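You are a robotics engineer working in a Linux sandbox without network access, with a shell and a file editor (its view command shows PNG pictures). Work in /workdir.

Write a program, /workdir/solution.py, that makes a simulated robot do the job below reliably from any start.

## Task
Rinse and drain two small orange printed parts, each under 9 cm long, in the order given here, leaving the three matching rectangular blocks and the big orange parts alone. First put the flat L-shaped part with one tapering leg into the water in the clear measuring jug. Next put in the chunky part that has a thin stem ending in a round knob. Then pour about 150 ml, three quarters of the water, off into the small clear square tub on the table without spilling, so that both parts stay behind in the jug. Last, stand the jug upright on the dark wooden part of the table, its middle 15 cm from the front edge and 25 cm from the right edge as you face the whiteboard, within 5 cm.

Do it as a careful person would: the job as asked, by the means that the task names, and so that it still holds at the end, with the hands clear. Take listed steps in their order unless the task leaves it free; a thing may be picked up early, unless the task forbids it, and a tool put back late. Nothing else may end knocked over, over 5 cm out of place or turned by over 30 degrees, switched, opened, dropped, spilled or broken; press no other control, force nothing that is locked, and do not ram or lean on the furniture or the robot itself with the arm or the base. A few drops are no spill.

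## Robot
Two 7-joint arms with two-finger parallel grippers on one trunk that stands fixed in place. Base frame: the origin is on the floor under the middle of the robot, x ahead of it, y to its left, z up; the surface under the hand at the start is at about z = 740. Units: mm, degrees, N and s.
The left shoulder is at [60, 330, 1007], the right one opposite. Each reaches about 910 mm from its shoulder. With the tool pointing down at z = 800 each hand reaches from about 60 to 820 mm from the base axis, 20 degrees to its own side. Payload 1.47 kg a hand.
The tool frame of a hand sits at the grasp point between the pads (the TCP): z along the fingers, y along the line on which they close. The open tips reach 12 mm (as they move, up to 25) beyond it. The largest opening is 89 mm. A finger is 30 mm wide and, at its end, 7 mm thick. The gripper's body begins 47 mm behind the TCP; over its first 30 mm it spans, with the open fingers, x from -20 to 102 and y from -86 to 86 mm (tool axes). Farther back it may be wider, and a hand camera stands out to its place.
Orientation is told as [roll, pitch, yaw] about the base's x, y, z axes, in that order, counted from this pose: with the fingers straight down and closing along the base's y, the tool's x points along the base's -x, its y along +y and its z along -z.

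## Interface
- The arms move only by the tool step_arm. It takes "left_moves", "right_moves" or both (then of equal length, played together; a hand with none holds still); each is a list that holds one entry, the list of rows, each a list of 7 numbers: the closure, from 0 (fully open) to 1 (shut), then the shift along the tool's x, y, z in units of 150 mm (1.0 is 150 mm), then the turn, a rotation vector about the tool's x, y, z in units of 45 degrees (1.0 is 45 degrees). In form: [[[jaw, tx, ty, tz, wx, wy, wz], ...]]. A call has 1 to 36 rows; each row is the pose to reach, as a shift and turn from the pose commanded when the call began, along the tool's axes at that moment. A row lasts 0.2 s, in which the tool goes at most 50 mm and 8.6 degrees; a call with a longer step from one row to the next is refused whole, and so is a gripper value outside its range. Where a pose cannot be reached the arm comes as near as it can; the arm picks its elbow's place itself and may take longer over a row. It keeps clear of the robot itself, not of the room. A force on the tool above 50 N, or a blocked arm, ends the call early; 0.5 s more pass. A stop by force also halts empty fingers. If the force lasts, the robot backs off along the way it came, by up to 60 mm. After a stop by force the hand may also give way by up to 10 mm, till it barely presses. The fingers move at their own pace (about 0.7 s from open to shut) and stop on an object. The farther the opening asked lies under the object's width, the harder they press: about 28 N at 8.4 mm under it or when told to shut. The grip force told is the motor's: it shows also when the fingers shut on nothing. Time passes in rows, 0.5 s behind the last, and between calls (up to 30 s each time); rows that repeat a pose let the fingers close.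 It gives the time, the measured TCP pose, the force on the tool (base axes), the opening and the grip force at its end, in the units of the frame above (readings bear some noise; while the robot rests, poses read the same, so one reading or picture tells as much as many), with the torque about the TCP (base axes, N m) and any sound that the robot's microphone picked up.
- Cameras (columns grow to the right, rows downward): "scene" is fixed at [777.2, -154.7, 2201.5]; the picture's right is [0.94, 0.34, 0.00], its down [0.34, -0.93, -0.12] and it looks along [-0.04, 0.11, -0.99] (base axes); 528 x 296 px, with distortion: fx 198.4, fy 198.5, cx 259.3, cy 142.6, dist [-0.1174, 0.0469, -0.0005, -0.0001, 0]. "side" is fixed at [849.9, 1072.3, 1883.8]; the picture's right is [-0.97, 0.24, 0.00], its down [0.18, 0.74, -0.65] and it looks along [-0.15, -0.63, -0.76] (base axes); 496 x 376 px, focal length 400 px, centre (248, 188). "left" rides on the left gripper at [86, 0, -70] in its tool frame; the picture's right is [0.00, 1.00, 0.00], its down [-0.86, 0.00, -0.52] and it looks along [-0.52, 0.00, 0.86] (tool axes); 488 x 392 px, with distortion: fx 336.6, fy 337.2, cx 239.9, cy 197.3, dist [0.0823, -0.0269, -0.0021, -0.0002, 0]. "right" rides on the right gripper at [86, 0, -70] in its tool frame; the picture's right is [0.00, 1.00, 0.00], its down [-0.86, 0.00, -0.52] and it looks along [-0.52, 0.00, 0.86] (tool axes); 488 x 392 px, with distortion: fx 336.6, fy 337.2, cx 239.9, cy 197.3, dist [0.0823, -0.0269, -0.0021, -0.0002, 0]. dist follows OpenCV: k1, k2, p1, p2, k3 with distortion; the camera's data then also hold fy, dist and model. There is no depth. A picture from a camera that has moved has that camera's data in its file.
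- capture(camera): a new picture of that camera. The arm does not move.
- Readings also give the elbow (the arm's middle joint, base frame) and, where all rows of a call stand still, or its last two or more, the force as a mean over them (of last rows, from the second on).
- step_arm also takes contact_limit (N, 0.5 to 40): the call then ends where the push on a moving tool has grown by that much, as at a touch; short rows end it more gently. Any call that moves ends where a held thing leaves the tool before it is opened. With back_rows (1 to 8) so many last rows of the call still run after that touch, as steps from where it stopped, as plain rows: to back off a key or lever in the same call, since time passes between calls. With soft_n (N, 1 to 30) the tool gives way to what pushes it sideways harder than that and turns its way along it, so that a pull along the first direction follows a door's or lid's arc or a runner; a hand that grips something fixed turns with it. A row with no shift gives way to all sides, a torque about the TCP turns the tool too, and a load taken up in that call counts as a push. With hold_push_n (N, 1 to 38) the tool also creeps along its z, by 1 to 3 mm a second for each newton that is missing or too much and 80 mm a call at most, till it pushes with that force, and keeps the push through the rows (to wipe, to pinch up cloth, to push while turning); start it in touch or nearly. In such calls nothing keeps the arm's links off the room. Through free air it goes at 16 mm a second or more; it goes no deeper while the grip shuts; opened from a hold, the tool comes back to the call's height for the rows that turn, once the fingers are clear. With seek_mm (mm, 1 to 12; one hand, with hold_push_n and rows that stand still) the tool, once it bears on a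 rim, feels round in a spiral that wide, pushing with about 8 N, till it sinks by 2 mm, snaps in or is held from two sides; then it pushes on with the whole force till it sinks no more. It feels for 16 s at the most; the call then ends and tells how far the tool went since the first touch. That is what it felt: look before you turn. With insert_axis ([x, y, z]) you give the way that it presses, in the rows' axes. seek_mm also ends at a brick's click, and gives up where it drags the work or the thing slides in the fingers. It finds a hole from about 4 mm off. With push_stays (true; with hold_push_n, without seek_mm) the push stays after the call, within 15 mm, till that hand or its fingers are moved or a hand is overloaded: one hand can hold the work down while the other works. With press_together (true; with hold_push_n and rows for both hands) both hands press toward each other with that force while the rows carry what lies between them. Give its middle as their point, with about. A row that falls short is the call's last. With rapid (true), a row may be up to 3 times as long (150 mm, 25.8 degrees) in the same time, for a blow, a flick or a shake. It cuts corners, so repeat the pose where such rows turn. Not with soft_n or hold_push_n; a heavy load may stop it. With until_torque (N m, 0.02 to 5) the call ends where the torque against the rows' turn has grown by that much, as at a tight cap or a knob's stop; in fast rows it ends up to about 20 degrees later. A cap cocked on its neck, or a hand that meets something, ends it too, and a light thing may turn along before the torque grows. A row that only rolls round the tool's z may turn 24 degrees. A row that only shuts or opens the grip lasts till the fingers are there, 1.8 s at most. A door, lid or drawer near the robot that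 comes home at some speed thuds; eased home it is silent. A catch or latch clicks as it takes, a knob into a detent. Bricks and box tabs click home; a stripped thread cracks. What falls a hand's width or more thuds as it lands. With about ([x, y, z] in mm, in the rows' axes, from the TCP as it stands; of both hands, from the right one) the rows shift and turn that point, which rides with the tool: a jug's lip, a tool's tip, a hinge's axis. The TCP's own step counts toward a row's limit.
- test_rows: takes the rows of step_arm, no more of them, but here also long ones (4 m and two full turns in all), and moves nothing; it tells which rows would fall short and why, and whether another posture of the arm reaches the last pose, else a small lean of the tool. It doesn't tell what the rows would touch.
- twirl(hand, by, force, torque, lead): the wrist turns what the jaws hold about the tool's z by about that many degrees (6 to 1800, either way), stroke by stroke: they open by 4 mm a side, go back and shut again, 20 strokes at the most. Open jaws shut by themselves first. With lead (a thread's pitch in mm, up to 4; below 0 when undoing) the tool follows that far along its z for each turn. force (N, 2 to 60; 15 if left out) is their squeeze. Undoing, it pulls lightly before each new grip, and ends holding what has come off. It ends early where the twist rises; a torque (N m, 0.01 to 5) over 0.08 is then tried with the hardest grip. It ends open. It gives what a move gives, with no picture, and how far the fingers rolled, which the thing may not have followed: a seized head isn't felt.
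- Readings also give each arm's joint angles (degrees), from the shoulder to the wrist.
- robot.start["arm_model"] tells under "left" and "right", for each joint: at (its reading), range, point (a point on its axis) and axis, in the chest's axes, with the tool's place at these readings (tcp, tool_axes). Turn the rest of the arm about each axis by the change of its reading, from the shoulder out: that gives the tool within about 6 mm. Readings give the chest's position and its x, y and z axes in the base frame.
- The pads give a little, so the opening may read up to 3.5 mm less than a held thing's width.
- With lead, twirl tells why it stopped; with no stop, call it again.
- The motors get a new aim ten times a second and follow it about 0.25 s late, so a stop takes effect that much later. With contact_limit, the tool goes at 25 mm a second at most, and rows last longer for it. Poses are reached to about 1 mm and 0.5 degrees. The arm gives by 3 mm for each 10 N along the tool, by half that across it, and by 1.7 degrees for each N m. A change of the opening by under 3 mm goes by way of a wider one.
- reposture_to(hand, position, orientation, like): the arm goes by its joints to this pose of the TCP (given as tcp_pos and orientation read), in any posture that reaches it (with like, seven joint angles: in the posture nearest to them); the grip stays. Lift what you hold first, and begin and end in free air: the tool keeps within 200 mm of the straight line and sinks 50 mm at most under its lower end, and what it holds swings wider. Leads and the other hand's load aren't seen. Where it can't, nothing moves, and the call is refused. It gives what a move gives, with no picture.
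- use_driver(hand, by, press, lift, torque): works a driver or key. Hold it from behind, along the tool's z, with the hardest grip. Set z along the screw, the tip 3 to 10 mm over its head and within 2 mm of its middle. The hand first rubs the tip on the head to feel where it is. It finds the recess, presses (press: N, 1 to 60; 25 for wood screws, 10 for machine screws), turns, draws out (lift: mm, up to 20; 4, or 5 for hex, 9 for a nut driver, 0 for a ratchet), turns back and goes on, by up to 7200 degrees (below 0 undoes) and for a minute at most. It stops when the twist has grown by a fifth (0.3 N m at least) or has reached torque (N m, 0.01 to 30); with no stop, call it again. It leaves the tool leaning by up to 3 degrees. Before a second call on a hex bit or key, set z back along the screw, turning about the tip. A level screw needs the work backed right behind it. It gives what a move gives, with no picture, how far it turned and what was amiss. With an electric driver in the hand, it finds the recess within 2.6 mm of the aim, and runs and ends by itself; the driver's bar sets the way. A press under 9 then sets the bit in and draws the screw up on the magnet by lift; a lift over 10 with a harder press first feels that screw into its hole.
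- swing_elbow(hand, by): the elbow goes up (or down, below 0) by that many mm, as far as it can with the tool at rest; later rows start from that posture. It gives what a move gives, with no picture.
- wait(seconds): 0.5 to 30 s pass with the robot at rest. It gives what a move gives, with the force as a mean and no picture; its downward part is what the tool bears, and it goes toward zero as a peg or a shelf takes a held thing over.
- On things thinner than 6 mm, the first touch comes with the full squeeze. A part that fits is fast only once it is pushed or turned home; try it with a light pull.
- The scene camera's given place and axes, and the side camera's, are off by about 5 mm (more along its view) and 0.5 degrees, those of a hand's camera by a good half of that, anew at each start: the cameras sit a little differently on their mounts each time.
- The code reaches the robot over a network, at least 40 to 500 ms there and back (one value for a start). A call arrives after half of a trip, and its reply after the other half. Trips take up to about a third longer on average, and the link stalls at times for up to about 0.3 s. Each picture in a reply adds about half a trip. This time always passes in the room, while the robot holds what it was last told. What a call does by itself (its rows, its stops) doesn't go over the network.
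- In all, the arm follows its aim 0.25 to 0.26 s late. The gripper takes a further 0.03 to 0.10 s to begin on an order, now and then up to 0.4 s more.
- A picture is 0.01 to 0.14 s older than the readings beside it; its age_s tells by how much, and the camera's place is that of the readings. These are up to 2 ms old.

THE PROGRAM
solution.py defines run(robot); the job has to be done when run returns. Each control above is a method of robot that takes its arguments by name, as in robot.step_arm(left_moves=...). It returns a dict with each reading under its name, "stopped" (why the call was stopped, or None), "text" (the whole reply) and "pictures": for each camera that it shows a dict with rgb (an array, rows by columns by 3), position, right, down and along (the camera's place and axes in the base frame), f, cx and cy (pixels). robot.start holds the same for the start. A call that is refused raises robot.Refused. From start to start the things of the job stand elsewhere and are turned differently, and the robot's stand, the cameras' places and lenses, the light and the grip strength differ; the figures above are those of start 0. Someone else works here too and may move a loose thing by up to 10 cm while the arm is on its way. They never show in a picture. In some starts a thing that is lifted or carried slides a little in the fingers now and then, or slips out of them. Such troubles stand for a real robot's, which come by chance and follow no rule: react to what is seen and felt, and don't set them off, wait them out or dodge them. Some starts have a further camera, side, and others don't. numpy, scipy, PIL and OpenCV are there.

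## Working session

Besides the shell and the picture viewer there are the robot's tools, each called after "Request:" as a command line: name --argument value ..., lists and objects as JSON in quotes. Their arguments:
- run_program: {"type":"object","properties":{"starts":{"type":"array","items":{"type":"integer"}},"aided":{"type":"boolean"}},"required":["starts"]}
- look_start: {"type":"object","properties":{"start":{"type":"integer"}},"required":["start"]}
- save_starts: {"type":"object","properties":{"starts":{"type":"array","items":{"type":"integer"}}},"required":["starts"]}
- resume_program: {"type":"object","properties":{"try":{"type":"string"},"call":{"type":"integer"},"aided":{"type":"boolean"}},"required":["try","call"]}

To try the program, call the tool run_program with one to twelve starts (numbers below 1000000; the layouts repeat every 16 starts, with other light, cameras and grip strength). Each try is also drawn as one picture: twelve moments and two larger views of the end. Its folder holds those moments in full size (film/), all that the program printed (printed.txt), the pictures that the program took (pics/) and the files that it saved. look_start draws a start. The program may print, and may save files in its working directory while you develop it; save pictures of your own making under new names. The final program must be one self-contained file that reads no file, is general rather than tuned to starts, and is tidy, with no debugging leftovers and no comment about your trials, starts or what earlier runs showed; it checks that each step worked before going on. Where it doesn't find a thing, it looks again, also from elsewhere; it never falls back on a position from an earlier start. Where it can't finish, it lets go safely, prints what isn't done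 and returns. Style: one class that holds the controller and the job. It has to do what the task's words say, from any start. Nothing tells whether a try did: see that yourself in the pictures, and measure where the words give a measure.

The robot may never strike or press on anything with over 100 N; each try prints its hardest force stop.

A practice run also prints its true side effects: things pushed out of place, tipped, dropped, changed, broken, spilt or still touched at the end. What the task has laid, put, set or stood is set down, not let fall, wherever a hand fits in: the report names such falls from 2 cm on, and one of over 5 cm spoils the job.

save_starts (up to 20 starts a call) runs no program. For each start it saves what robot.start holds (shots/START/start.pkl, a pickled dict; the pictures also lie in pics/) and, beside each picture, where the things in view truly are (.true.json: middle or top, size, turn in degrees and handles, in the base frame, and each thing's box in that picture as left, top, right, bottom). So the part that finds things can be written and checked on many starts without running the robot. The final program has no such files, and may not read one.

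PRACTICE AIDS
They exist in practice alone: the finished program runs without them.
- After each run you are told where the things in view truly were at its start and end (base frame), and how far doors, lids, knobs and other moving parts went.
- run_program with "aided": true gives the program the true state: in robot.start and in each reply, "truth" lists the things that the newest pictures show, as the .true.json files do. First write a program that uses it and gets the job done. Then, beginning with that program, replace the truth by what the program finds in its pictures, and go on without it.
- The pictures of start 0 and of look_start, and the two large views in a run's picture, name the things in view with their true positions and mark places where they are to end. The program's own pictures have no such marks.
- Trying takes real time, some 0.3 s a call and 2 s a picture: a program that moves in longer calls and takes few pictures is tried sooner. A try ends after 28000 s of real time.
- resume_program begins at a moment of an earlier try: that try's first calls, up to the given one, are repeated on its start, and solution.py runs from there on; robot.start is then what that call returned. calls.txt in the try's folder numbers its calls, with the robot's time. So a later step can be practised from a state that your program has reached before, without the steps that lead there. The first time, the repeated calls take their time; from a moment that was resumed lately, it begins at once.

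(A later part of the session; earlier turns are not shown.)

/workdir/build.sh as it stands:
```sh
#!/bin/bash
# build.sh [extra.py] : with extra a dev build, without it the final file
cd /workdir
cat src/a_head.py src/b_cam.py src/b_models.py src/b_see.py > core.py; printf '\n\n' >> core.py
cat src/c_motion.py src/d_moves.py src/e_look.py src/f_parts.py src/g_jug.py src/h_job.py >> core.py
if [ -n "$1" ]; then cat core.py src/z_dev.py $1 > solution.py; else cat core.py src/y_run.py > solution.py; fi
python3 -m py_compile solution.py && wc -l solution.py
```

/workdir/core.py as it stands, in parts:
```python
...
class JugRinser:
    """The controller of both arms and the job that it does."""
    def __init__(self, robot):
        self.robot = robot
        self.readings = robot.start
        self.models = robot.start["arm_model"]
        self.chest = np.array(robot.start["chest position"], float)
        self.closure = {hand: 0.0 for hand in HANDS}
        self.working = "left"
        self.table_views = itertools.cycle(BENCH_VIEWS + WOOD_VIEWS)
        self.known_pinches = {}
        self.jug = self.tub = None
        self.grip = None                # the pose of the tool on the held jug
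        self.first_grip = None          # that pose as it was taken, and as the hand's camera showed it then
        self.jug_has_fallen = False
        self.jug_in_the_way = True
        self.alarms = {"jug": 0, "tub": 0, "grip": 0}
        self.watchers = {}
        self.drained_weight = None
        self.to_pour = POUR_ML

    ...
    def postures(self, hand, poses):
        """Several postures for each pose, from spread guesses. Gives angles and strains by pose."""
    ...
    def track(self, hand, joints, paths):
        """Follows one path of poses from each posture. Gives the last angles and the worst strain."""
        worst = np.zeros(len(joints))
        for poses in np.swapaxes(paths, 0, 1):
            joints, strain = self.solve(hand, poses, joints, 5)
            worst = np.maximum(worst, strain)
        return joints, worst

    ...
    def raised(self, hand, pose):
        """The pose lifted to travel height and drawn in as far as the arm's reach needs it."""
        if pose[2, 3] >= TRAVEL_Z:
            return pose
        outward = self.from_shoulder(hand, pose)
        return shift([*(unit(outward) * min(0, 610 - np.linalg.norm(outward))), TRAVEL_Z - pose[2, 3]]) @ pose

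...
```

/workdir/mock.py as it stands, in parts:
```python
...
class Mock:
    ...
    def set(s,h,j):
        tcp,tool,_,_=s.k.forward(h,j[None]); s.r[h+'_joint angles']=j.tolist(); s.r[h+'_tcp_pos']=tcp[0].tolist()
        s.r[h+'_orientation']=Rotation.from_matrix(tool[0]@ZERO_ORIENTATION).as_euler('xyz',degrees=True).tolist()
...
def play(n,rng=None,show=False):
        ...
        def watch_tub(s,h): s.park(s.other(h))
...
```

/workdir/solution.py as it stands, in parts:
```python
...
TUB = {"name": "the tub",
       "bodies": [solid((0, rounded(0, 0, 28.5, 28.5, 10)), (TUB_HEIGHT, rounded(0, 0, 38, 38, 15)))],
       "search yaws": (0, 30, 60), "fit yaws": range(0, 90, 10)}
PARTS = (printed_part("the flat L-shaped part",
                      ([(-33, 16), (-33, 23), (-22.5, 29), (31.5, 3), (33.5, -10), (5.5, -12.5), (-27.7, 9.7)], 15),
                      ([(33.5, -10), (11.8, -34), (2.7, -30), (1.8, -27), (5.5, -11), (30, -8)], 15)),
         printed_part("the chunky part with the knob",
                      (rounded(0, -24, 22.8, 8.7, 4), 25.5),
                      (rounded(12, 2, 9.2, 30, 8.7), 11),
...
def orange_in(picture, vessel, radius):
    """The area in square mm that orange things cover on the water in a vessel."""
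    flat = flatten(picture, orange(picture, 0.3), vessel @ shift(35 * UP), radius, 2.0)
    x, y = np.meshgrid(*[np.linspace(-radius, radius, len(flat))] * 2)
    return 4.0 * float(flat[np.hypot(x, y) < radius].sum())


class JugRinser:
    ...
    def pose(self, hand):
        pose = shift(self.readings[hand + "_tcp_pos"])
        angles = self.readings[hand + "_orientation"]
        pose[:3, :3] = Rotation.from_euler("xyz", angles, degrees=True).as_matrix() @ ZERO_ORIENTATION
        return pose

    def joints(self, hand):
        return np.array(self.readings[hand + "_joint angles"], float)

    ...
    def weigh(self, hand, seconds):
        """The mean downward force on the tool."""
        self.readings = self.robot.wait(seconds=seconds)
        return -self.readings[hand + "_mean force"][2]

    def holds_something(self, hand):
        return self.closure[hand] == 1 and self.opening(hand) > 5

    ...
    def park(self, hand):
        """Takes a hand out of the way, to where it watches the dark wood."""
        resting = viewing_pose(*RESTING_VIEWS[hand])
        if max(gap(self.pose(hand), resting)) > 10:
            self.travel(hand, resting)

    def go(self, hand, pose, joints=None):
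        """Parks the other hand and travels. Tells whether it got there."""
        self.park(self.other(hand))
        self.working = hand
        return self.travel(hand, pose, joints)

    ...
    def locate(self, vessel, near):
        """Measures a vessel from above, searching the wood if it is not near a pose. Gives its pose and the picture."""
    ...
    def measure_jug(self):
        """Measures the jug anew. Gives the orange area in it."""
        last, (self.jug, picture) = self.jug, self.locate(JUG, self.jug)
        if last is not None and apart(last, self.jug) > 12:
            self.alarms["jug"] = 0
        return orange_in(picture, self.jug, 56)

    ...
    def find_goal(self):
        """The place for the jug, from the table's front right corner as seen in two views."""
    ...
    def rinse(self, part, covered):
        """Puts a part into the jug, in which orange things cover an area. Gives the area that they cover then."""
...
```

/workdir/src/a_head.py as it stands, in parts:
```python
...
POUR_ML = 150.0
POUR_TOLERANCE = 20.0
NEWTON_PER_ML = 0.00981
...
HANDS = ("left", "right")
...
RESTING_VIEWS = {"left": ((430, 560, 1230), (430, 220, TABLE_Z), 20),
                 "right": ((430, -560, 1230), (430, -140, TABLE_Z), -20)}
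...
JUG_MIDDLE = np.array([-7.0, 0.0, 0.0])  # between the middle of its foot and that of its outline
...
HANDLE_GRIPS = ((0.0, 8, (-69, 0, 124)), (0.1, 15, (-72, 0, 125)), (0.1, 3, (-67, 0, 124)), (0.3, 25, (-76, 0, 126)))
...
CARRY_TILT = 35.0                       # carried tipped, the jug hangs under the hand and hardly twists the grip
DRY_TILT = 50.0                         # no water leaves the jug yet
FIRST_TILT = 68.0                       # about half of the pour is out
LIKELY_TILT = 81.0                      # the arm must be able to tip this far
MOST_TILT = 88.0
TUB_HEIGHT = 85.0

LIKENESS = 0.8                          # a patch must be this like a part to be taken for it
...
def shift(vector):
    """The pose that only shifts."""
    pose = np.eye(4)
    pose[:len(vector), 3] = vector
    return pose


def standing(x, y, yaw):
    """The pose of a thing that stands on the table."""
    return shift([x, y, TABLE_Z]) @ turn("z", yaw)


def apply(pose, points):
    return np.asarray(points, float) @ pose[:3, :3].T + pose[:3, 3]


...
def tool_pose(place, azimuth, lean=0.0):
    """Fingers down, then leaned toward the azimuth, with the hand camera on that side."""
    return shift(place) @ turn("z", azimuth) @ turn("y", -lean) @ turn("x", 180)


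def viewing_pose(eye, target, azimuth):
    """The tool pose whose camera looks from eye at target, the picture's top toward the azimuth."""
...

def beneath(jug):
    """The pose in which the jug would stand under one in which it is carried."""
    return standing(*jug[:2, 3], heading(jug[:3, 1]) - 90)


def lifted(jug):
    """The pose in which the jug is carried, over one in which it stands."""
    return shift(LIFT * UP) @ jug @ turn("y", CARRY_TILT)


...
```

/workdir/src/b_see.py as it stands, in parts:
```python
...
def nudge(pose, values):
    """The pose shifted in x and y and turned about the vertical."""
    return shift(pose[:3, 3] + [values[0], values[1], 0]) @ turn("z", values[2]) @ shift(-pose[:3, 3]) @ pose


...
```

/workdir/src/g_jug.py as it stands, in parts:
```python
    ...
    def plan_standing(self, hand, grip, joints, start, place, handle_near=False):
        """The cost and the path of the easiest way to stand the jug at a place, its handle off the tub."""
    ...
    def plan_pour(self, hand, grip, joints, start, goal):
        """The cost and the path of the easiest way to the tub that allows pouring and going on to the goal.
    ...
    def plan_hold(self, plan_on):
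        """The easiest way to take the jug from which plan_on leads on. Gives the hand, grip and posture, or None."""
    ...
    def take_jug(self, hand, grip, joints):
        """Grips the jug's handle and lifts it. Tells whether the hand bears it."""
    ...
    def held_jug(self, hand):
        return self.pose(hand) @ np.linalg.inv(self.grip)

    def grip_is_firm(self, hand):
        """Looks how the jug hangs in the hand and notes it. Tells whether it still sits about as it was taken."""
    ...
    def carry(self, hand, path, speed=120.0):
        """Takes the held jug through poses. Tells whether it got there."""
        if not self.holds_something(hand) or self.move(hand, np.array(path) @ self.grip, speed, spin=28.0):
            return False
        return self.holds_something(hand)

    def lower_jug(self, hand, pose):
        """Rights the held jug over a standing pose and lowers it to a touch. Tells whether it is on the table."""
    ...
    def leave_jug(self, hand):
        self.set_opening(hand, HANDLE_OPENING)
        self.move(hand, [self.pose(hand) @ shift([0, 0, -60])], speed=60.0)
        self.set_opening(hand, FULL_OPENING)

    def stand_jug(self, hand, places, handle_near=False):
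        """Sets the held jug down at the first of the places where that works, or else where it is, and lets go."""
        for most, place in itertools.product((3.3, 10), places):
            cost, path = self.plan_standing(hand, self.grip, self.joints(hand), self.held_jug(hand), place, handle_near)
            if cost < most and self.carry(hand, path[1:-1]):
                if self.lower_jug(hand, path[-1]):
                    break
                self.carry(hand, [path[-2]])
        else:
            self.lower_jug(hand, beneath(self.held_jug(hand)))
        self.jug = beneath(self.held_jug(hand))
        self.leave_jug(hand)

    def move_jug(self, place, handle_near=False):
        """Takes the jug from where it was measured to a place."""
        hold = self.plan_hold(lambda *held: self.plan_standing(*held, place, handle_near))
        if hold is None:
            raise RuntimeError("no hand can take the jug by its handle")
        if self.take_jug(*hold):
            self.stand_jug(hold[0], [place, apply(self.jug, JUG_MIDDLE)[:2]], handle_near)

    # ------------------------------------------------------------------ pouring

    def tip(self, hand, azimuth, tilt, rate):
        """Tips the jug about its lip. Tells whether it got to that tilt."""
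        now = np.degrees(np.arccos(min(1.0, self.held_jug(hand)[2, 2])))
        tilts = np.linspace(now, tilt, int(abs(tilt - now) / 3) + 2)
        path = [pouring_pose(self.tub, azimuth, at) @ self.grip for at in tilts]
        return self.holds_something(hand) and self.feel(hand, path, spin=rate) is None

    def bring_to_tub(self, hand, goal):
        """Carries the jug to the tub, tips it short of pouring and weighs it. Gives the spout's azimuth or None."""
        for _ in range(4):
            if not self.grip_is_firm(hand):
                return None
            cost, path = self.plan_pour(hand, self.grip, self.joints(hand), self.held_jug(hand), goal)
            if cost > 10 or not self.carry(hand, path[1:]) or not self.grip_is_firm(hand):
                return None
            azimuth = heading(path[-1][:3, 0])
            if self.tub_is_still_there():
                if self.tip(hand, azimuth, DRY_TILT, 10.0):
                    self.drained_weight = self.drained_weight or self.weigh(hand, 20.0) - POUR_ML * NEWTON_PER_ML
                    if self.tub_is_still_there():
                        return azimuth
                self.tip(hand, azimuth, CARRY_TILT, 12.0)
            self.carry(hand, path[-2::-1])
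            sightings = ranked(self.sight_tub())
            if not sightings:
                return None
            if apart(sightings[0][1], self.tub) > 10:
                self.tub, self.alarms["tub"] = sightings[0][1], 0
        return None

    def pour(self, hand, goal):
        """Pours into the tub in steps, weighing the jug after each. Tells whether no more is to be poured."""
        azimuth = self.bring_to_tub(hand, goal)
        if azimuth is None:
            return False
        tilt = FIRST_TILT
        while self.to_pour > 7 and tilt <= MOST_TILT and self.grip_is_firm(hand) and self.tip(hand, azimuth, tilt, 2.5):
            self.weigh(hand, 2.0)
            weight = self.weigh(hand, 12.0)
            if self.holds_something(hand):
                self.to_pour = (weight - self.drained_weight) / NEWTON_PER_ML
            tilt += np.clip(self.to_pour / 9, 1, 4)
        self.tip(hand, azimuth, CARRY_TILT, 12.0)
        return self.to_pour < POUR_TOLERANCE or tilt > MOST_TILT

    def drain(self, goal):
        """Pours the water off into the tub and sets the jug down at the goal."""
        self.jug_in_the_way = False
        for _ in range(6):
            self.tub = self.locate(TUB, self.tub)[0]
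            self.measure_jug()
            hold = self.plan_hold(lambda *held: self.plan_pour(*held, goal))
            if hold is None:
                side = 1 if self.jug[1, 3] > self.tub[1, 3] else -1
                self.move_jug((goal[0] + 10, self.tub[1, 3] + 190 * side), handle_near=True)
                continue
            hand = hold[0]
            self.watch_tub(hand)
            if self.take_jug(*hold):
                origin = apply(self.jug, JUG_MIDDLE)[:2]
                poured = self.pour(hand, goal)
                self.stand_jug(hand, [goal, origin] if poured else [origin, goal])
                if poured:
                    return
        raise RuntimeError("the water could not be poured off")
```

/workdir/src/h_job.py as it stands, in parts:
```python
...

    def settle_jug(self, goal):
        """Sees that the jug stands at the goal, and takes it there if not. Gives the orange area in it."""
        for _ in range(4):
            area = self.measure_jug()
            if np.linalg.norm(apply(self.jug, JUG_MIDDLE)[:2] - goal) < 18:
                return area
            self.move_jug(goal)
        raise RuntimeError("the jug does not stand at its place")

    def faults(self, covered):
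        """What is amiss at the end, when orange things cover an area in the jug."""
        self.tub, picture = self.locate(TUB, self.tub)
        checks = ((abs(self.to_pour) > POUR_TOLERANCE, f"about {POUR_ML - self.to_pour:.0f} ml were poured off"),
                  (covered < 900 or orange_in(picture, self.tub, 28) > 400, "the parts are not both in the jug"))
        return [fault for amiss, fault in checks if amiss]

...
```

View /workdir/v/s.png

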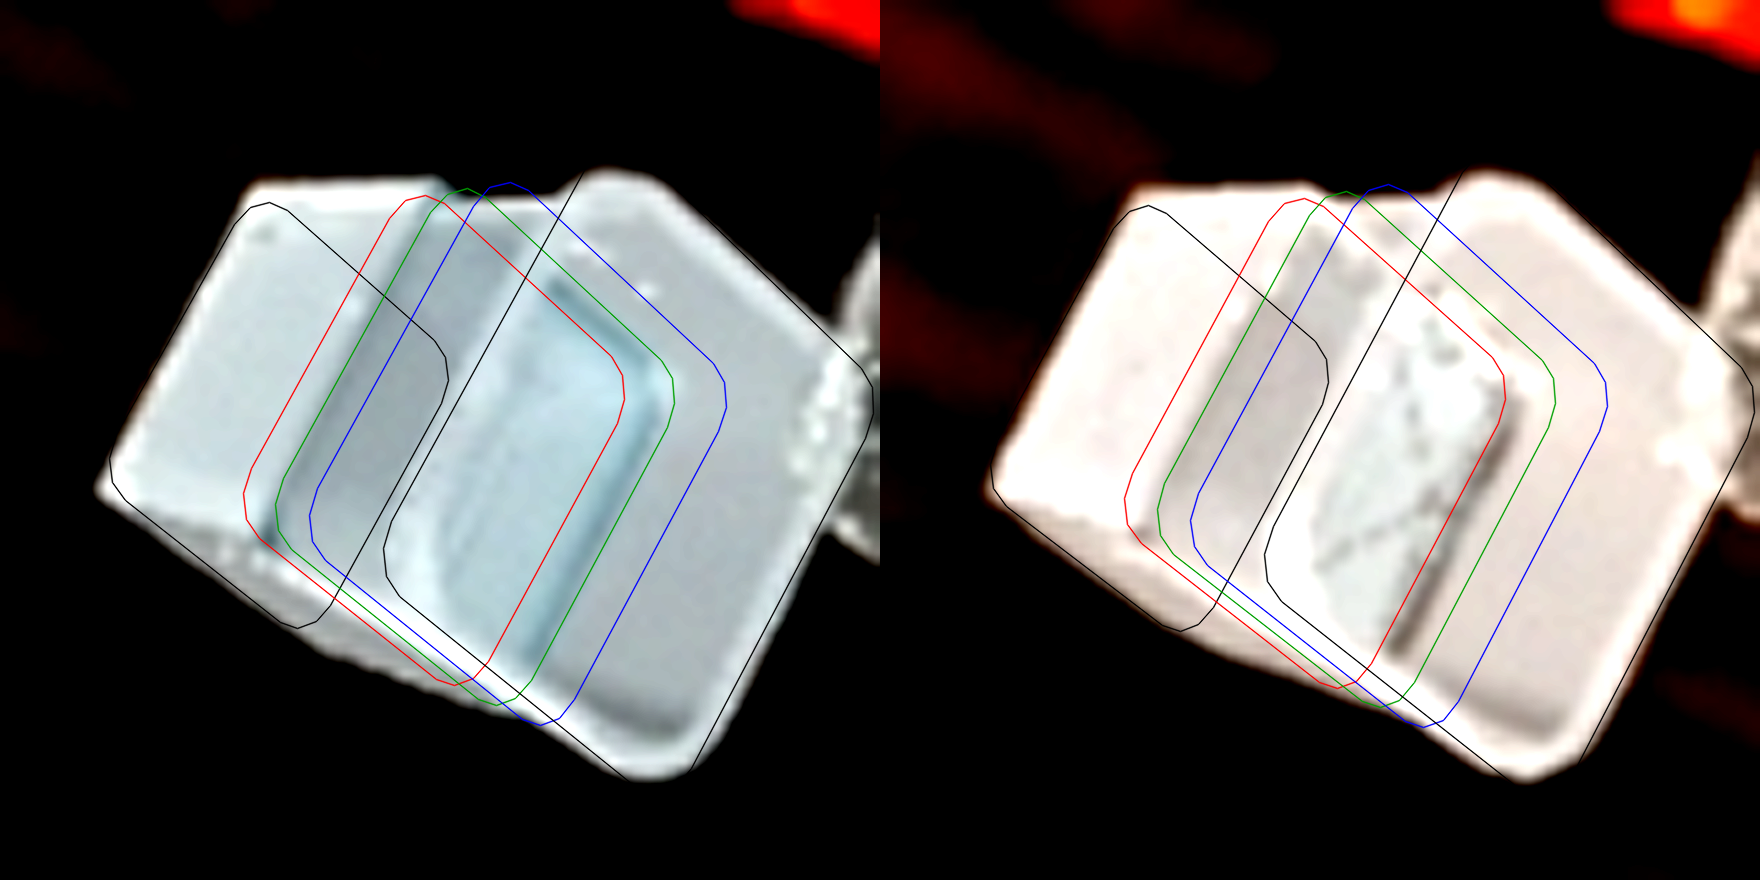

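```bash
cd /workdir && cp solution.py final_025.py && python3 - <<'EOF'
def rep(p,a,b):
    s=open(p).read(); assert s.count(a)==1,(p,a,s.count(a)); open(p,'w').write(s.replace(a,b))
def between(p,a,b,new):
    s=open(p).read(); i=s.index(a); j=s.index(b,i) if b else len(s); open(p,'w').write(s[:i]+new+s[j:])
g='src/g_jug.py'
between(g,'    def stand_jug(','    # ------------------------------------------------------------------ pouring','''    def stand_jug(self, hand, places, handle_near=False):
        """Sets the held jug down at the first of the places where that works, or else where it is, and lets go.

        A place that strains the arm is tried last. Tells whether the jug was on the table when the fingers opened.
        """
        set_down = False
        for most, place in itertools.product((3.3, 10), places):
            cost, path = self.plan_standing(hand, self.grip, self.joints(hand), self.held_jug(hand), place, handle_near)
            if cost < most and self.carry(hand, path[1:-1]):
                set_down = self.lower_jug(hand, path[-1])
                if set_down:
                    break
                self.carry(hand, [path[-2]])
        set_down = set_down or self.lower_jug(hand, beneath(self.held_jug(hand)))
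        self.jug = beneath(self.held_jug(hand))
        self.leave_jug(hand)
        return set_down

    def move_jug(self, place, handle_near=False):
        """Takes the jug from where it was measured to a place. Tells whether it was set down."""
        hold = self.plan_hold(lambda *held: self.plan_standing(*held, place, handle_near))
        if hold is None:
            raise RuntimeError("no hand can take the jug by its handle")
        return self.take_jug(*hold) and self.stand_jug(hold[0], [place, middle_of(self.jug)], handle_near)

''')
rep(g,'''        now = np.degrees(np.arccos(min(1.0, self.held_jug(hand)[2, 2])))
''','''        now = tilt_of(self.held_jug(hand))
''')
between(g,'        tilt = FIRST_TILT\n','        self.tip(hand, azimuth, CARRY_TILT, 12.0)\n        return self.to_pour <','''        tilt = DRY_TILT
        for _ in range(14):
            if self.to_pour < 7 or not self.grip_is_firm(hand):
                break
            tilt = max(FIRST_TILT, tilt_of(self.held_jug(hand)) + np.clip(self.to_pour / ML_PER_DEGREE, 1, 4))
            if tilt > MOST_TILT or not self.tip(hand, azimuth, tilt, 2.5):
                break
            self.weigh(hand, 2.0)
            weight = self.weigh(hand, 12.0)
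            if self.holds_something(hand):
                self.to_pour = (weight - self.drained_weight) / NEWTON_PER_ML
''')
rep(g,'''"""Pours the water off into the tub and sets the jug down at the goal."""''','''"""Pours the water off into the tub and takes the jug to the goal. Tells whether it was set down."""''')
rep(g,'''        for _ in range(6):
            self.tub = self.locate''','''        for _ in range(9):
            self.tub = self.locate''')
rep(g,'''                origin = apply(self.jug, JUG_MIDDLE)[:2]
                poured = self.pour(hand, goal)
                self.stand_jug(hand, [goal, origin] if poured else [origin, goal])
                if poured:
                    return
''','''                origin = middle_of(self.jug)
                if self.pour(hand, goal):
                    return self.stand_jug(hand, [goal, origin])
                self.stand_jug(hand, [origin, goal])
''')
rep('src/a_head.py','''def beneath(jug):''','''def tilt_of(pose):
    return float(np.degrees(np.arccos(min(1.0, pose[2, 2]))))


def middle_of(jug):
    return apply(jug, JUG_MIDDLE)[:2]


def beneath(jug):''')
rep('src/a_head.py','''MOST_TILT = 88.0
''','''MOST_TILT = 88.0
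ML_PER_DEGREE = 11.0                    # about this much water leaves for each further degree of tilt
''')
h='src/h_job.py'
between(h,'    def settle_jug','    def faults','''    def settle_jug(self, goal, set_down):
        """Sees that the jug has been set down at the goal, and does that if not. Gives the orange area in it."""
        for _ in range(6):
            area = self.measure_jug()
            if set_down and np.linalg.norm(middle_of(self.jug) - goal) < 18:
                return area
            set_down = self.move_jug(goal)
        raise RuntimeError("the jug could not be set down at its place")

''')
between(h,'    def faults',None,'''    def report(self, covered):
        """Checks and prints the result, when orange things cover an area in the jug."""
        self.tub, picture = self.locate(TUB, self.tub)
        faults = []
        if abs(self.to_pour) > POUR_TOLERANCE:
            faults.append(f"the water poured off is not about {POUR_ML:.0f} ml")
        if covered < 900 or orange_in(picture, self.tub, 28) > 400:
            faults.append("the parts are not both in the jug")
        print(f"Not done as asked: {'; '.join(faults)}." if faults else "The job is done.",
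              f"By weight, {POUR_ML - self.to_pour:.0f} ml were poured off.")

    def do_job(self):
        steps = [f"put {part['name']} into the jug" for part in PARTS]
        steps += ["pour the water off", "stand the jug at its place", "check the result"]
        try:
            covered = self.measure_jug()
            self.tub = self.locate(TUB, None)[0]
            for part in PARTS:
                covered = self.rinse(part, covered)
                steps.pop(0)
            goal = self.find_goal()
            set_down = self.drain(goal)
            steps.pop(0)
            covered = self.settle_jug(goal, set_down)
            steps.pop(0)
            self.report(covered)
        except RuntimeError as trouble:
            print(f"Stopped: {trouble}. Not done: {'; '.join(steps)}.")
        if self.jug_has_fallen:
            print("The jug slipped out of the hand on the way and may have splashed.")
        self.park(self.working)
''')
EOF
./build.sh && awk 'length>120{print FILENAME": "FNR": "length}' solution.py; grep -n "JUG_MIDDLE" solution.py; timeout 550 python3 mock.py 2 6 2>&1 | tail -24
```

```text
1237 solution.py
51:JUG_MIDDLE = np.array([-7.0, 0.0, 0.0])  # between the middle of its foot and that of its outline
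151:    return apply(jug, JUG_MIDDLE)[:2]
1002:            end = standing(*place, azimuth) @ shift(-JUG_MIDDLE)
  159 tip az -27 -> 50.0 True [  40.   30.   -1.   82.   38.   89. -122.]
  243 poured True 146 ml
  end 276 s, cpu 18, worst 0.77 [-0. -0.]
== 5 (512 -195 91) (455 269 73) (655 215 -100) (845 -189 141)
Stopped: the water could not be poured off. Not done: pour the water off; stand the jug at its place; check the result.
  132 hold None 2s
  132 hold ('right', array([-72.,   0., 125.]), array([  4.,   0.,  -5., 124.,  18.,  58.,  78.])) 1s
  190 hold None 5s
  190 hold ('right', array([-72.,   0., 125.]), array([ 48.,   6.,  13., 117., -20.,  53., -99.])) 3s
  238 hold None 4s
  238 hold ('right', array([-72.,   0., 125.]), array([ 48.,   6.,  13., 117., -20.,  53., -99.])) 3s
  285 hold None 3s
  285 hold ('right', array([-72.,   0., 125.]), array([ 48.,   6.,  13., 117., -20.,  53., -99.])) 3s
  332 hold None 3s
  332 hold ('right', array([-72.,   0., 125.]), array([ 48.,   6.,  13., 117., -20.,  53., -99.])) 2s
  379 hold None 4s
  379 hold ('right', array([-72.,   0., 125.]), array([ 48.,   6.,  13., 117., -20.,  53., -99.])) 3s
  428 hold None 4s
  428 hold ('right', array([-72.,   0., 125.]), array([ 48.,   6.,  13., 117., -20.,  53., -99.])) 2s
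  477 hold None 4s
  477 hold ('right', array([-72.,   0., 125.]), array([ 48.,   6.,  13., 117., -20.,  53., -99.])) 2s
  526 hold None 4s
  526 hold ('right', array([-72.,   0., 125.]), array([ 48.,   6.,  13., 117., -20.,  53., -99.])) 2s
  end 572 s, cpu 102, worst 0.31 [ 10. 349.]
```

```bash
cd /workdir && cat mock.py; grep -c "^==" m_rand.txt; grep -c "job is done" m_rand.txt; grep -B1 "Stopped\|Not done" m_rand.txt | head -20
```

```text
import pickle,json,time,sys,copy,os
exec(open('/workdir/core.py').read()); exec(open('/workdir/src/z_dev.py').read())
_pin={}
class Mock:
    class Refused(Exception): pass
    def __init__(s,n,rng=None):
        s.start=pickle.load(open(f'/workdir/shots/{n}/start.pkl','rb')); s.r={k:v for k,v in s.start.items() if k!='pictures'}
        s.k=JugRinser(s); s.k.readings=s.r; s.w={'left':0,'right':0}; s.weight=3.95; s.r['time']=0.
        T={t['name']:t for t in json.load(open(f'/workdir/shots/{n}/pics/000_scene.true.json'))['things']}
        def P(n,dy=0):
            t=T[n]; p=standing(*t['centre'][:2],t['yaw']+dy); return p
        s.true={'the jug':P('measuring jug',180)@shift([15,0,0]),'the tub':P('empty parts tub'),PARTS[0]['name']:P('printed gripper finger')@PARTS[0]['rests'][0],PARTS[1]['name']:P('printed pivot arm')@PARTS[1]['rests'][0]}
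        w=T['work table']['top']; s.goal=np.array([w[0]-343,w[1]-360]); s.held=None; s.worst=0
        if rng is not None:
            for k in s.true:
                for _ in range(100):
                    a=rng.uniform(0,6.28); p=nudge(s.true[k],[*(rng.uniform(50,100)*np.array([np.cos(a),np.sin(a)])),rng.uniform(-40,40)])
                    if p[0,3]>s.goal[0]-90 and all(apart(p,q)>125 for kk,q in s.true.items() if kk!=k): s.true[k]=p; break
    def set(s,h,j):
        tcp,tool,_,_=s.k.forward(h,j[None]); s.r[h+'_joint angles']=j.tolist(); s.r[h+'_tcp_pos']=tcp[0].tolist()
        s.r[h+'_orientation']=Rotation.from_matrix(tool[0]@ZERO_ORIENTATION).as_euler('xyz',degrees=True).tolist()
    def out(s,stopped=None): return dict(s.r,stopped=stopped,text='')
    def step_arm(s,left_moves=None,right_moves=None,contact_limit=None):
        h='left' if left_moves else 'right'; rows=(left_moves or right_moves)[0]; P=s.k.pose(h); j=s.k.joints(h); prev=np.eye(4); why=None
        assert 1<=len(rows)<=36,len(rows)
        for r in rows:
            d=shift(np.array(r[1:4])*150); d[:3,:3]=Rotation.from_rotvec(np.array(r[4:])*45,degrees=True).as_matrix()
            g=gap(prev,d); assert g[0]<=50 and g[1]<=8.6,g; prev=d
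            j,st=s.k.solve(h,P@d,j[None],4); j=j[0]; s.worst=max(s.worst,st[0]%10); s.r['time']+=max(0.2,g[0]/25 if contact_limit else 0)
            if s.held and contact_limit and (P@d@s.held[1])[2,3]<739: why='touch'; break
        s.set(h,j); s.r['time']+=0.7; c=rows[-1][0]; s.r[h+'_gripper_width']=s.w[h] if c==1 else 89*(1-c)
        if s.held and s.held[0]==h:
            p=s.k.pose(h)@s.held[1]; s.true['the jug']=p; s.weight=min(s.weight,np.interp(np.degrees(np.arccos(min(1,p[2,2]))),[62,68,73,83],[3.95,3.2,2.55,2.2]))
            if c<1: s.held=None; s.true['the jug']=standing(*p[:2,3],heading(p[:3,0]))
        elif c==1 and s.w[h]==21.5: s.held=h,np.linalg.inv(s.k.pose(h))@s.true['the jug']
        return s.out(why)
    def reposture_to(s,hand,position,orientation,like): s.set(hand,np.array(like)); s.r['time']+=4; return s.out()
    def wait(s,seconds):
        s.r['time']+=seconds
        for h in HANDS: s.r[h+'_mean force']=[0,0,-s.weight]
        return s.out()
    def capture(s,camera):
        p=s.k.pose(camera); ax=CAMERA_AXES@p[:3,:3].T
        return dict(pictures={camera:dict(rgb=np.full((392,488,3),200,np.uint8),position=apply(p,CAMERA_PLACE),right=ax[0],down=ax[1],along=ax[2],f=337,cx=240,cy=197)})
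def seen(pic,p):
    u=project(pic,p[:3,3]); return 30<u[0]<460 and 20<u[1]<300
def play(n,rng=None,show=False):
    m=Mock(n,rng); g=globals(); area=[0]
    g['find_vessel']=lambda pic,v,lo,hi,e=():(0.6,m.true[v['name']]) if seen(pic,m.true[v['name']]) else (0,None)
    g['find_part']=lambda pic,p,r,lo,hi:[(0.9,m.true[p['name']])] if seen(pic,m.true[p['name']]) else []
    g['find_corner']=lambda pic:(0.4,standing(*(m.goal-[150,250]),0)); g['orange_in']=lambda *a:area[0] if a[2]>40 else 0; g['_find_grip']=lambda pic,tool,grip:(0.8,grip)
    class C(Dev):
        def log(s,*a,loud=False):
            if show or loud or a[0] in('hold',) or str(a[0]).startswith('tip') and '-> 50' in a[0]: s.lines.append('%.0f '%s.readings['time']+' '.join(str(x) for x in a))
        def dump(s): pass
        def pinch(s,h,grasp,w,o): m.w[h]=w; return super().pinch(h,grasp,w,o)
        def release(s,*a): area[0]+=1500; return super().release(*a)
        def jug_is_still_there(s,h): return True
        def take_jug(s,h,*a): m.w[h]=21.5; return super().take_jug(h,*a)
        def watch_tub(s,h): s.park(s.other(h))
        def tub_is_still_there(s): return True
    c=C(m); c.known_pinches=_pin; t=time.time(); print('==',n,*[_p(p) for p in m.true.values()]); c.do_job()
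    print('  '+'\n  '.join(c.lines)); print('  end %.0f s, cpu %.0f, worst %.2f'%(m.r['time'],time.time()-t,m.worst),apply(m.true['the jug'],JUG_MIDDLE)[:2]-m.goal)
if __name__=='__main__':
    if sys.argv[1]=='show': play(int(sys.argv[2]),show=True)
    elif sys.argv[1]=='all':
        for n in range(16): play(n)
    else:
        for k in range(int(sys.argv[1]),int(sys.argv[2])): play(k%16,np.random.default_rng(k))
29
28
```

```bash
cd /workdir && python3 - <<'EOF'
def between(p,a,b,new):
    s=open(p).read(); i=s.index(a); j=s.index(b,i) if b else len(s); open(p,'w').write(s[:i]+new+s[j:])
between('src/g_jug.py','    def drain(',None,'''    def drain(self, goal):
        """Pours the water off into the tub and sets the jug down, at the goal if the same hand reaches that.

        A jug that no hand can pour from is first stood beside the tub. Tells whether it was set down at the end.
        """
        self.jug_in_the_way = False
        for _ in range(9):
            self.tub = self.locate(TUB, self.tub)[0]
            self.measure_jug()
            origin = middle_of(self.jug)
            beside = goal[0] + 10, self.tub[1, 3] + np.copysign(190, origin[1] - self.tub[1, 3])
            for place in (goal, beside):
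                hold = self.plan_hold(lambda *held: self.plan_pour(*held, place))
                if hold is not None:
                    break
            else:
                self.move_jug(beside, handle_near=True)
                continue
            hand = hold[0]
            self.watch_tub(hand)
            if self.take_jug(*hold):
                if self.pour(hand, place):
                    return self.stand_jug(hand, [place, origin], handle_near=place is beside)
                self.stand_jug(hand, [origin, place])
        raise RuntimeError("the water could not be poured off")
''')
s=open('mock.py').read()
s=s.replace("        if rng is not None:\n            for k in s.true:","        if isinstance(rng,tuple): s.true[rng[0]]=nudge(s.true[rng[0]],rng[1])\n        elif rng is not None:\n            for k in s.true:")
s=s.replace("    elif sys.argv[1]=='all':","    elif sys.argv[1]=='move':\n        for n in map(int,sys.argv[6:]): play(n,('the '+sys.argv[2],[float(x) for x in sys.argv[3:6]]))\n    elif sys.argv[1]=='all':")
open('mock.py','w').write(s)
EOF
./build.sh; (OMP_NUM_THREADS=1 timeout 560 python3 mock.py 5 6 > m_a.txt 2>&1; OMP_NUM_THREADS=1 timeout 480 python3 mock.py move tub 0 100 0 0 1 2 3 5 6 >> m_a.txt 2>&1) & OMP_NUM_THREADS=1 timeout 560 python3 mock.py move tub 0 100 0 7 8 9 10 11 14 > m_b.txt 2>&1; wait; cat m_a.txt m_b.txt | sed 's/array//g; s/  */ /g' | cut -c1-110
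```

```text
1243 solution.py
== 5 (512 -195 91) (455 269 73) (655 215 -100) (845 -189 141)
The job is done. By weight, 146 ml were poured off.
 132 hold None 3s
 132 hold None 3s
 132 hold ('right', ([-72., 0., 125.]), ([ 4., 0., -5., 124., 18., 58., 78.])) 2s
 190 hold None 3s
 190 hold ('left', ([-76., 0., 126.]), ([ 66., -33., -19., 158., -42., 41., -112.])) 3s
 225 tip az 91 -> 50.0 True [ 68. -19. -51. 132. 11. 52. -77.]
 308 poured True 146 ml
 335 hold ('right', ([-72., 0., 125.]), ([ 48., -1., 9., 127., -15., 44., -124.])) 2s
 end 395 s, cpu 56, worst 0.88 [-0. -0.]
== 0 (482 -10 90) (457 235 -2) (684 448 -92) (679 2 -21)
The job is done. By weight, 146 ml were poured off.
 131 hold ('left', ([-69., 0., 124.]), ([ 43., 31., 6., 79., -9., 76., -40.])) 5s
 162 tip az 90 -> 50.0 True [ 17. -9. -6. 134. 50. 57. -108.]
 245 poured True 146 ml
 end 277 s, cpu 30, worst 0.34 [ 0. -0.]
== 1 (432 -10 90) (383 385 -147) (669 512 -177) (762 -38 78)
The job is done. By weight, 146 ml were poured off.
 131 hold ('left', ([-69., 0., 124.]), ([ 46., 24., 6., 90., -8., 73., -36.])) 5s
 164 tip az 90 -> 50.0 True [ 19. -27. -31. 146. 30. 68. -113.]
 247 poured True 146 ml
 end 281 s, cpu 22, worst 0.42 [ 0. -0.]
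== 2 (482 -110 90) (423 262 -146) (672 304 -131) (770 -200 -118)
Stopped: no hand can take the jug by its handle. Not done: stand the jug at its place; check the result.
 133 hold None 3s
 133 hold ('left', ([-67., 0., 124.]), ([ 55., 46., -7., 56., 3., 81., -41.])) 4s
 167 tip az 90 -> 50.0 True [ 30. -17. -23. 142. 49. 58. -112.]
 250 poured True 146 ml
 275 hold None 2s
 end 279 s, cpu 24, worst 0.33 [ 10. 342.]
== 3 (532 -110 90) (487 263 -13) (761 242 118) (745 -25 -159)
Stopped: the water could not be poured off. Not done: pour the water off; stand the jug at its place; check th
 148 hold None 2s
 148 hold None 2s
 148 hold ('right', ([-69., 0., 124.]), ([ 22., 5., -9., 117., 10., 56., 98.])) 2s
 207 hold None 2s
 207 hold None 2s
 207 hold ('right', ([-69., 0., 124.]), ([ 41., 20., 15., 98., -15., 63., -88.])) 1s
 255 hold None 2s
 255 hold None 2s
 255 hold ('right', ([-69., 0., 124.]), ([ 41., 20., 15., 98., -15., 63., -88.])) 1s
 302 hold None 2s
 302 hold None 2s
 302 hold ('right', ([-69., 0., 124.]), ([ 41., 20., 15., 98., -15., 63., -88.])) 1s
 350 hold None 2s
 350 hold None 2s
 350 hold ('right', ([-69., 0., 124.]), ([ 41., 20., 15., 98., -15., 63., -88.])) 1s
 397 hold None 2s
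 397 hold None 1s
 397 hold ('right', ([-69., 0., 124.]), ([ 41., 20., 15., 98., -15., 63., -88.])) 1s
 445 hold None 1s
 445 hold None 1s
 445 hold ('right', ([-69., 0., 124.]), ([ 41., 20., 15., 98., -15., 63., -88.])) 1s
 493 hold None 1s
 493 hold None 1s
 493 hold ('right', ([-69., 0., 124.]), ([ 41., 20., 15., 98., -15., 63., -88.])) 1s
 540 hold None 1s
 540 hold None 1s
 540 hold ('right', ([-69., 0., 124.]), ([ 41., 20., 15., 98., -15., 63., -88.])) 1s
 end 586 s, cpu 76, worst 0.51 [ 10. 343.]
== 5 (482 -110 90) (467 318 82) (699 187 -64) (762 -188 162)
Stopped: no hand can take the jug by its handle. Not done: stand the jug at its place; check the result.
 133 hold None 2s
 133 hold ('left', ([-67., 0., 124.]), ([ 55., 46., -7., 56., 3., 81., -41.])) 2s
 167 tip az 90 -> 50.0 True [ 22. -7. -26. 133. 49. 67. -119.]
 250 poured True 146 ml
 275 hold None 1s
 end 279 s, cpu 17, worst 0.34 [ 10. 398.]
== 6 (432 -210 90) (393 184 -141) (674 323 -8) (832 -274 11)
The job is done. By weight, 146 ml were poured off.
 135 hold ('right', ([-67., 0., 124.]), ([ -0., -16., 6., 139., 6., 57., 92.])) 4s
 164 tip az 150 -> 50.0 True [ 38. 36. 35. 82. -66. 86. 116.]
 247 poured True 146 ml
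 end 282 s, cpu 16, worst 0.56 [-0. 0.]
== 7 (483 -10 90) (453 217 -75) (744 389 132) (695 46 -23)
The job is done. By weight, 146 ml were poured off.
 134 hold ('left', ([-69., 0., 124.]), ([ 42., 31., 6., 79., -9., 76., -40.])) 10s
 166 tip az 70 -> 50.0 True [ -2. -7. 13. 130. 46. 72. -120.]
 249 poured True 146 ml
 end 282 s, cpu 43, worst 0.35 [ 0. -0.]
== 8 (429 -131 -52) (396 166 -51) (608 322 4) (849 -128 -90)
The job is done. By weight, 146 ml were poured off.
 135 hold ('right', ([-76., 0., 126.]), ([ 48., -3., 6., 128., -26., 65., -60.])) 4s
 166 tip az -52 -> 50.0 True [ 52. 27. 9. 84. 22. 62. -78.]
 249 poured True 146 ml
 end 285 s, cpu 21, worst 0.39 [-0. -0.]
== 9 (482 -60 90) (448 329 -80) (715 346 -152) (690 -33 -141)
The job is done. By weight, 146 ml were poured off.
 137 hold ('left', ([-67., 0., 124.]), ([ 44., 35., 6., 74., -6., 74., -39.])) 8s
 164 tip az 90 -> 50.0 True [ -1. -10. -6. 136. 49. 70. -121.]
 247 poured True 146 ml
 end 280 s, cpu 25, worst 0.39 [ 0. -0.]
== 10 (482 -110 90) (421 283 -121) (754 336 -80) (786 -158 -105)
Stopped: no hand can take the jug by its handle. Not done: stand the jug at its place; check the result.
 130 hold None 3s
 130 hold ('left', ([-67., 0., 124.]), ([ 55., 46., -7., 56., 3., 81., -41.])) 3s
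 163 tip az 90 -> 50.0 True [ 28. -18. -25. 143. 47. 60. -113.]
 246 poured True 146 ml
 271 hold None 1s
 end 275 s, cpu 25, worst 0.34 [ 10. 363.]
== 11 (483 -10 90) (444 291 -16) (626 292 179) (813 -64 -29)
The job is done. By weight, 146 ml were poured off.
 134 hold ('left', ([-69., 0., 124.]), ([ 42., 31., 6., 79., -9., 76., -40.])) 6s
 166 tip az 90 -> 50.0 True [ -1. -12. 2. 137. 48. 64. -114.]
 250 poured True 146 ml
 end 282 s, cpu 23, worst 0.33 [ 0. -0.]
== 14 (418 -133 -118) (398 328 -49) (663 214 150) (632 -116 12)
The job is done. By weight, 146 ml were poured off.
 133 hold ('left', ([-67., 0., 124.]), ([ 57., 19., -14., 99., 8., 62., 102.])) 10s
 169 tip az -98 -> 50.0 True [ 52. -27. -39. 145. -64. 82. 125.]
 252 poured True 146 ml
 end 289 s, cpu 27, worst 1.45 [ 0. -0.]
```

```bash
cd /workdir && cat > h2.py <<'EOF'
import sys
exec(open('/workdir/mock.py').read().split("if __name__")[0])
m=Mock(3); c=JugRinser(m); c.readings=m.r
for h in HANDS:
    p=viewing_pose(*RESTING_VIEWS[h]); j,s=c.postures(h,[p]); m.set(h,j[0][s[0].argmin()])
c.jug_in_the_way=False
def cost(hand,jug):
    best=9
    for k,lean,place in HANDLE_GRIPS:
        grip=tool_pose(place,180,-lean); before=jug@grip@shift([0,0,-70])
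        path=np.array([c.raised(hand,before),before,jug@grip,lifted(jug)@grip])
        j,s=(a[0] for a in c.postures(hand,[before])); j=j[s<1]
        if len(j): best=min(best,k+c.track(hand,j,np.repeat(path[None],len(j),0))[1].min())
    return best
for x in (380,430,480):
    print('x',x,'az',*['%7d'%a for a in range(-180,180,30)])
    for y in (-100,-50,0,50,100):
        print('y %5d    '%y,*['%3.1f/%3.1f'%(cost('left',standing(x,y,a)),cost('right',standing(x,y,a))) for a in range(-180,180,30)])
print(m.start['arm_model']['left']['range'])
EOF
OMP_NUM_THREADS=1 timeout 560 python3 h2.py
```

```text
x 380 az    -180    -150    -120     -90     -60     -30       0      30      60      90     120     150
y  -100     0.0/0.2 0.1/0.3 0.0/0.3 0.4/0.0 9.0/0.0 0.9/0.4 0.0/0.8 0.0/1.1 0.0/1.1 0.0/0.5 0.0/0.1 0.0/0.0
y   -50     0.0/0.0 0.0/0.2 0.0/0.1 0.4/0.0 1.5/0.0 1.0/0.1 0.0/0.5 0.0/1.3 0.0/1.3 0.0/0.4 0.0/0.0 0.0/0.0
y     0     0.0/0.0 0.0/0.1 0.0/0.1 0.4/0.0 1.2/0.0 1.3/0.0 0.3/0.3 0.0/1.3 0.0/1.2 0.0/0.4 0.1/0.0 0.1/0.0
y    50     0.0/0.0 0.0/0.0 0.0/0.0 0.4/0.0 1.3/0.0 1.3/0.0 0.5/0.0 0.1/1.0 0.0/1.5 0.0/0.4 0.1/0.0 0.2/0.0
y   100     0.2/0.0 0.0/0.0 0.1/0.0 0.5/0.0 1.1/0.0 1.1/0.0 0.8/0.0 0.4/0.9 0.0/9.0 0.0/0.4 0.3/0.0 0.3/0.1
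x 430 az    -180    -150    -120     -90     -60     -30       0      30      60      90     120     150
y  -100     0.0/0.1 0.0/0.1 0.0/0.1 0.4/0.0 1.5/0.0 9.0/0.1 0.3/0.8 0.0/1.1 0.0/1.0 0.0/0.2 0.2/0.0 0.1/0.0
y   -50     0.0/0.0 0.0/0.1 0.0/0.0 0.1/0.0 1.3/0.0 1.2/0.0 0.0/0.5 0.0/1.3 0.0/1.1 0.0/0.1 0.0/0.0 0.0/0.0
y     0     0.0/0.0 0.0/0.0 0.0/0.0 0.1/0.0 1.1/0.0 1.3/0.0 0.3/0.3 0.0/1.3 0.0/1.1 0.0/0.1 0.0/0.0 0.0/0.0
y    50     0.0/0.0 0.0/0.0 0.0/0.0 0.1/0.0 1.1/0.0 1.2/0.0 0.5/0.0 0.0/1.2 0.0/1.3 0.0/0.1 0.0/0.0 0.1/0.0
y   100     0.1/0.0 0.0/0.1 0.0/0.2 0.2/0.0 1.0/0.0 1.1/0.0 0.8/0.3 0.1/9.0 0.0/1.5 0.0/0.4 0.1/0.0 0.1/0.0
x 480 az    -180    -150    -120     -90     -60     -30       0      30      60      90     120     150
y  -100     0.1/0.0 0.0/0.0 0.2/0.0 0.6/0.0 9.0/0.0 9.0/0.0 0.6/0.8 0.1/1.3 0.0/0.7 0.1/0.0 0.6/0.0 0.6/0.0
y   -50     0.0/0.0 0.0/0.0 0.0/0.0 0.3/0.0 1.5/0.0 9.0/0.0 0.3/0.5 0.0/1.4 0.0/0.8 0.0/0.0 0.1/0.0 0.2/0.0
y     0     0.0/0.0 0.0/0.0 0.0/0.0 0.0/0.0 1.0/0.0 9.0/0.0 0.3/0.3 0.0/9.0 0.0/1.0 0.0/0.0 0.0/0.0 0.0/0.0
y    50     0.0/0.0 0.0/0.2 0.0/0.1 0.0/0.0 0.8/0.0 1.4/0.0 0.5/0.3 0.0/9.0 0.0/1.5 0.0/0.3 0.0/0.0 0.0/0.0
y   100     0.0/0.1 0.0/0.6 0.0/0.6 0.0/0.1 0.7/0.0 1.3/0.1 0.8/0.6 0.0/9.0 0.0/9.0 0.0/0.6 0.0/0.2 0.0/0.0
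[[-175.0, 175.0], [-116.0, 118.0], [-175.0, 175.0], [-3.0, 181.0], [-175.0, 175.0], [-95.0, 178.0], [-175.0, 175.0]]
```

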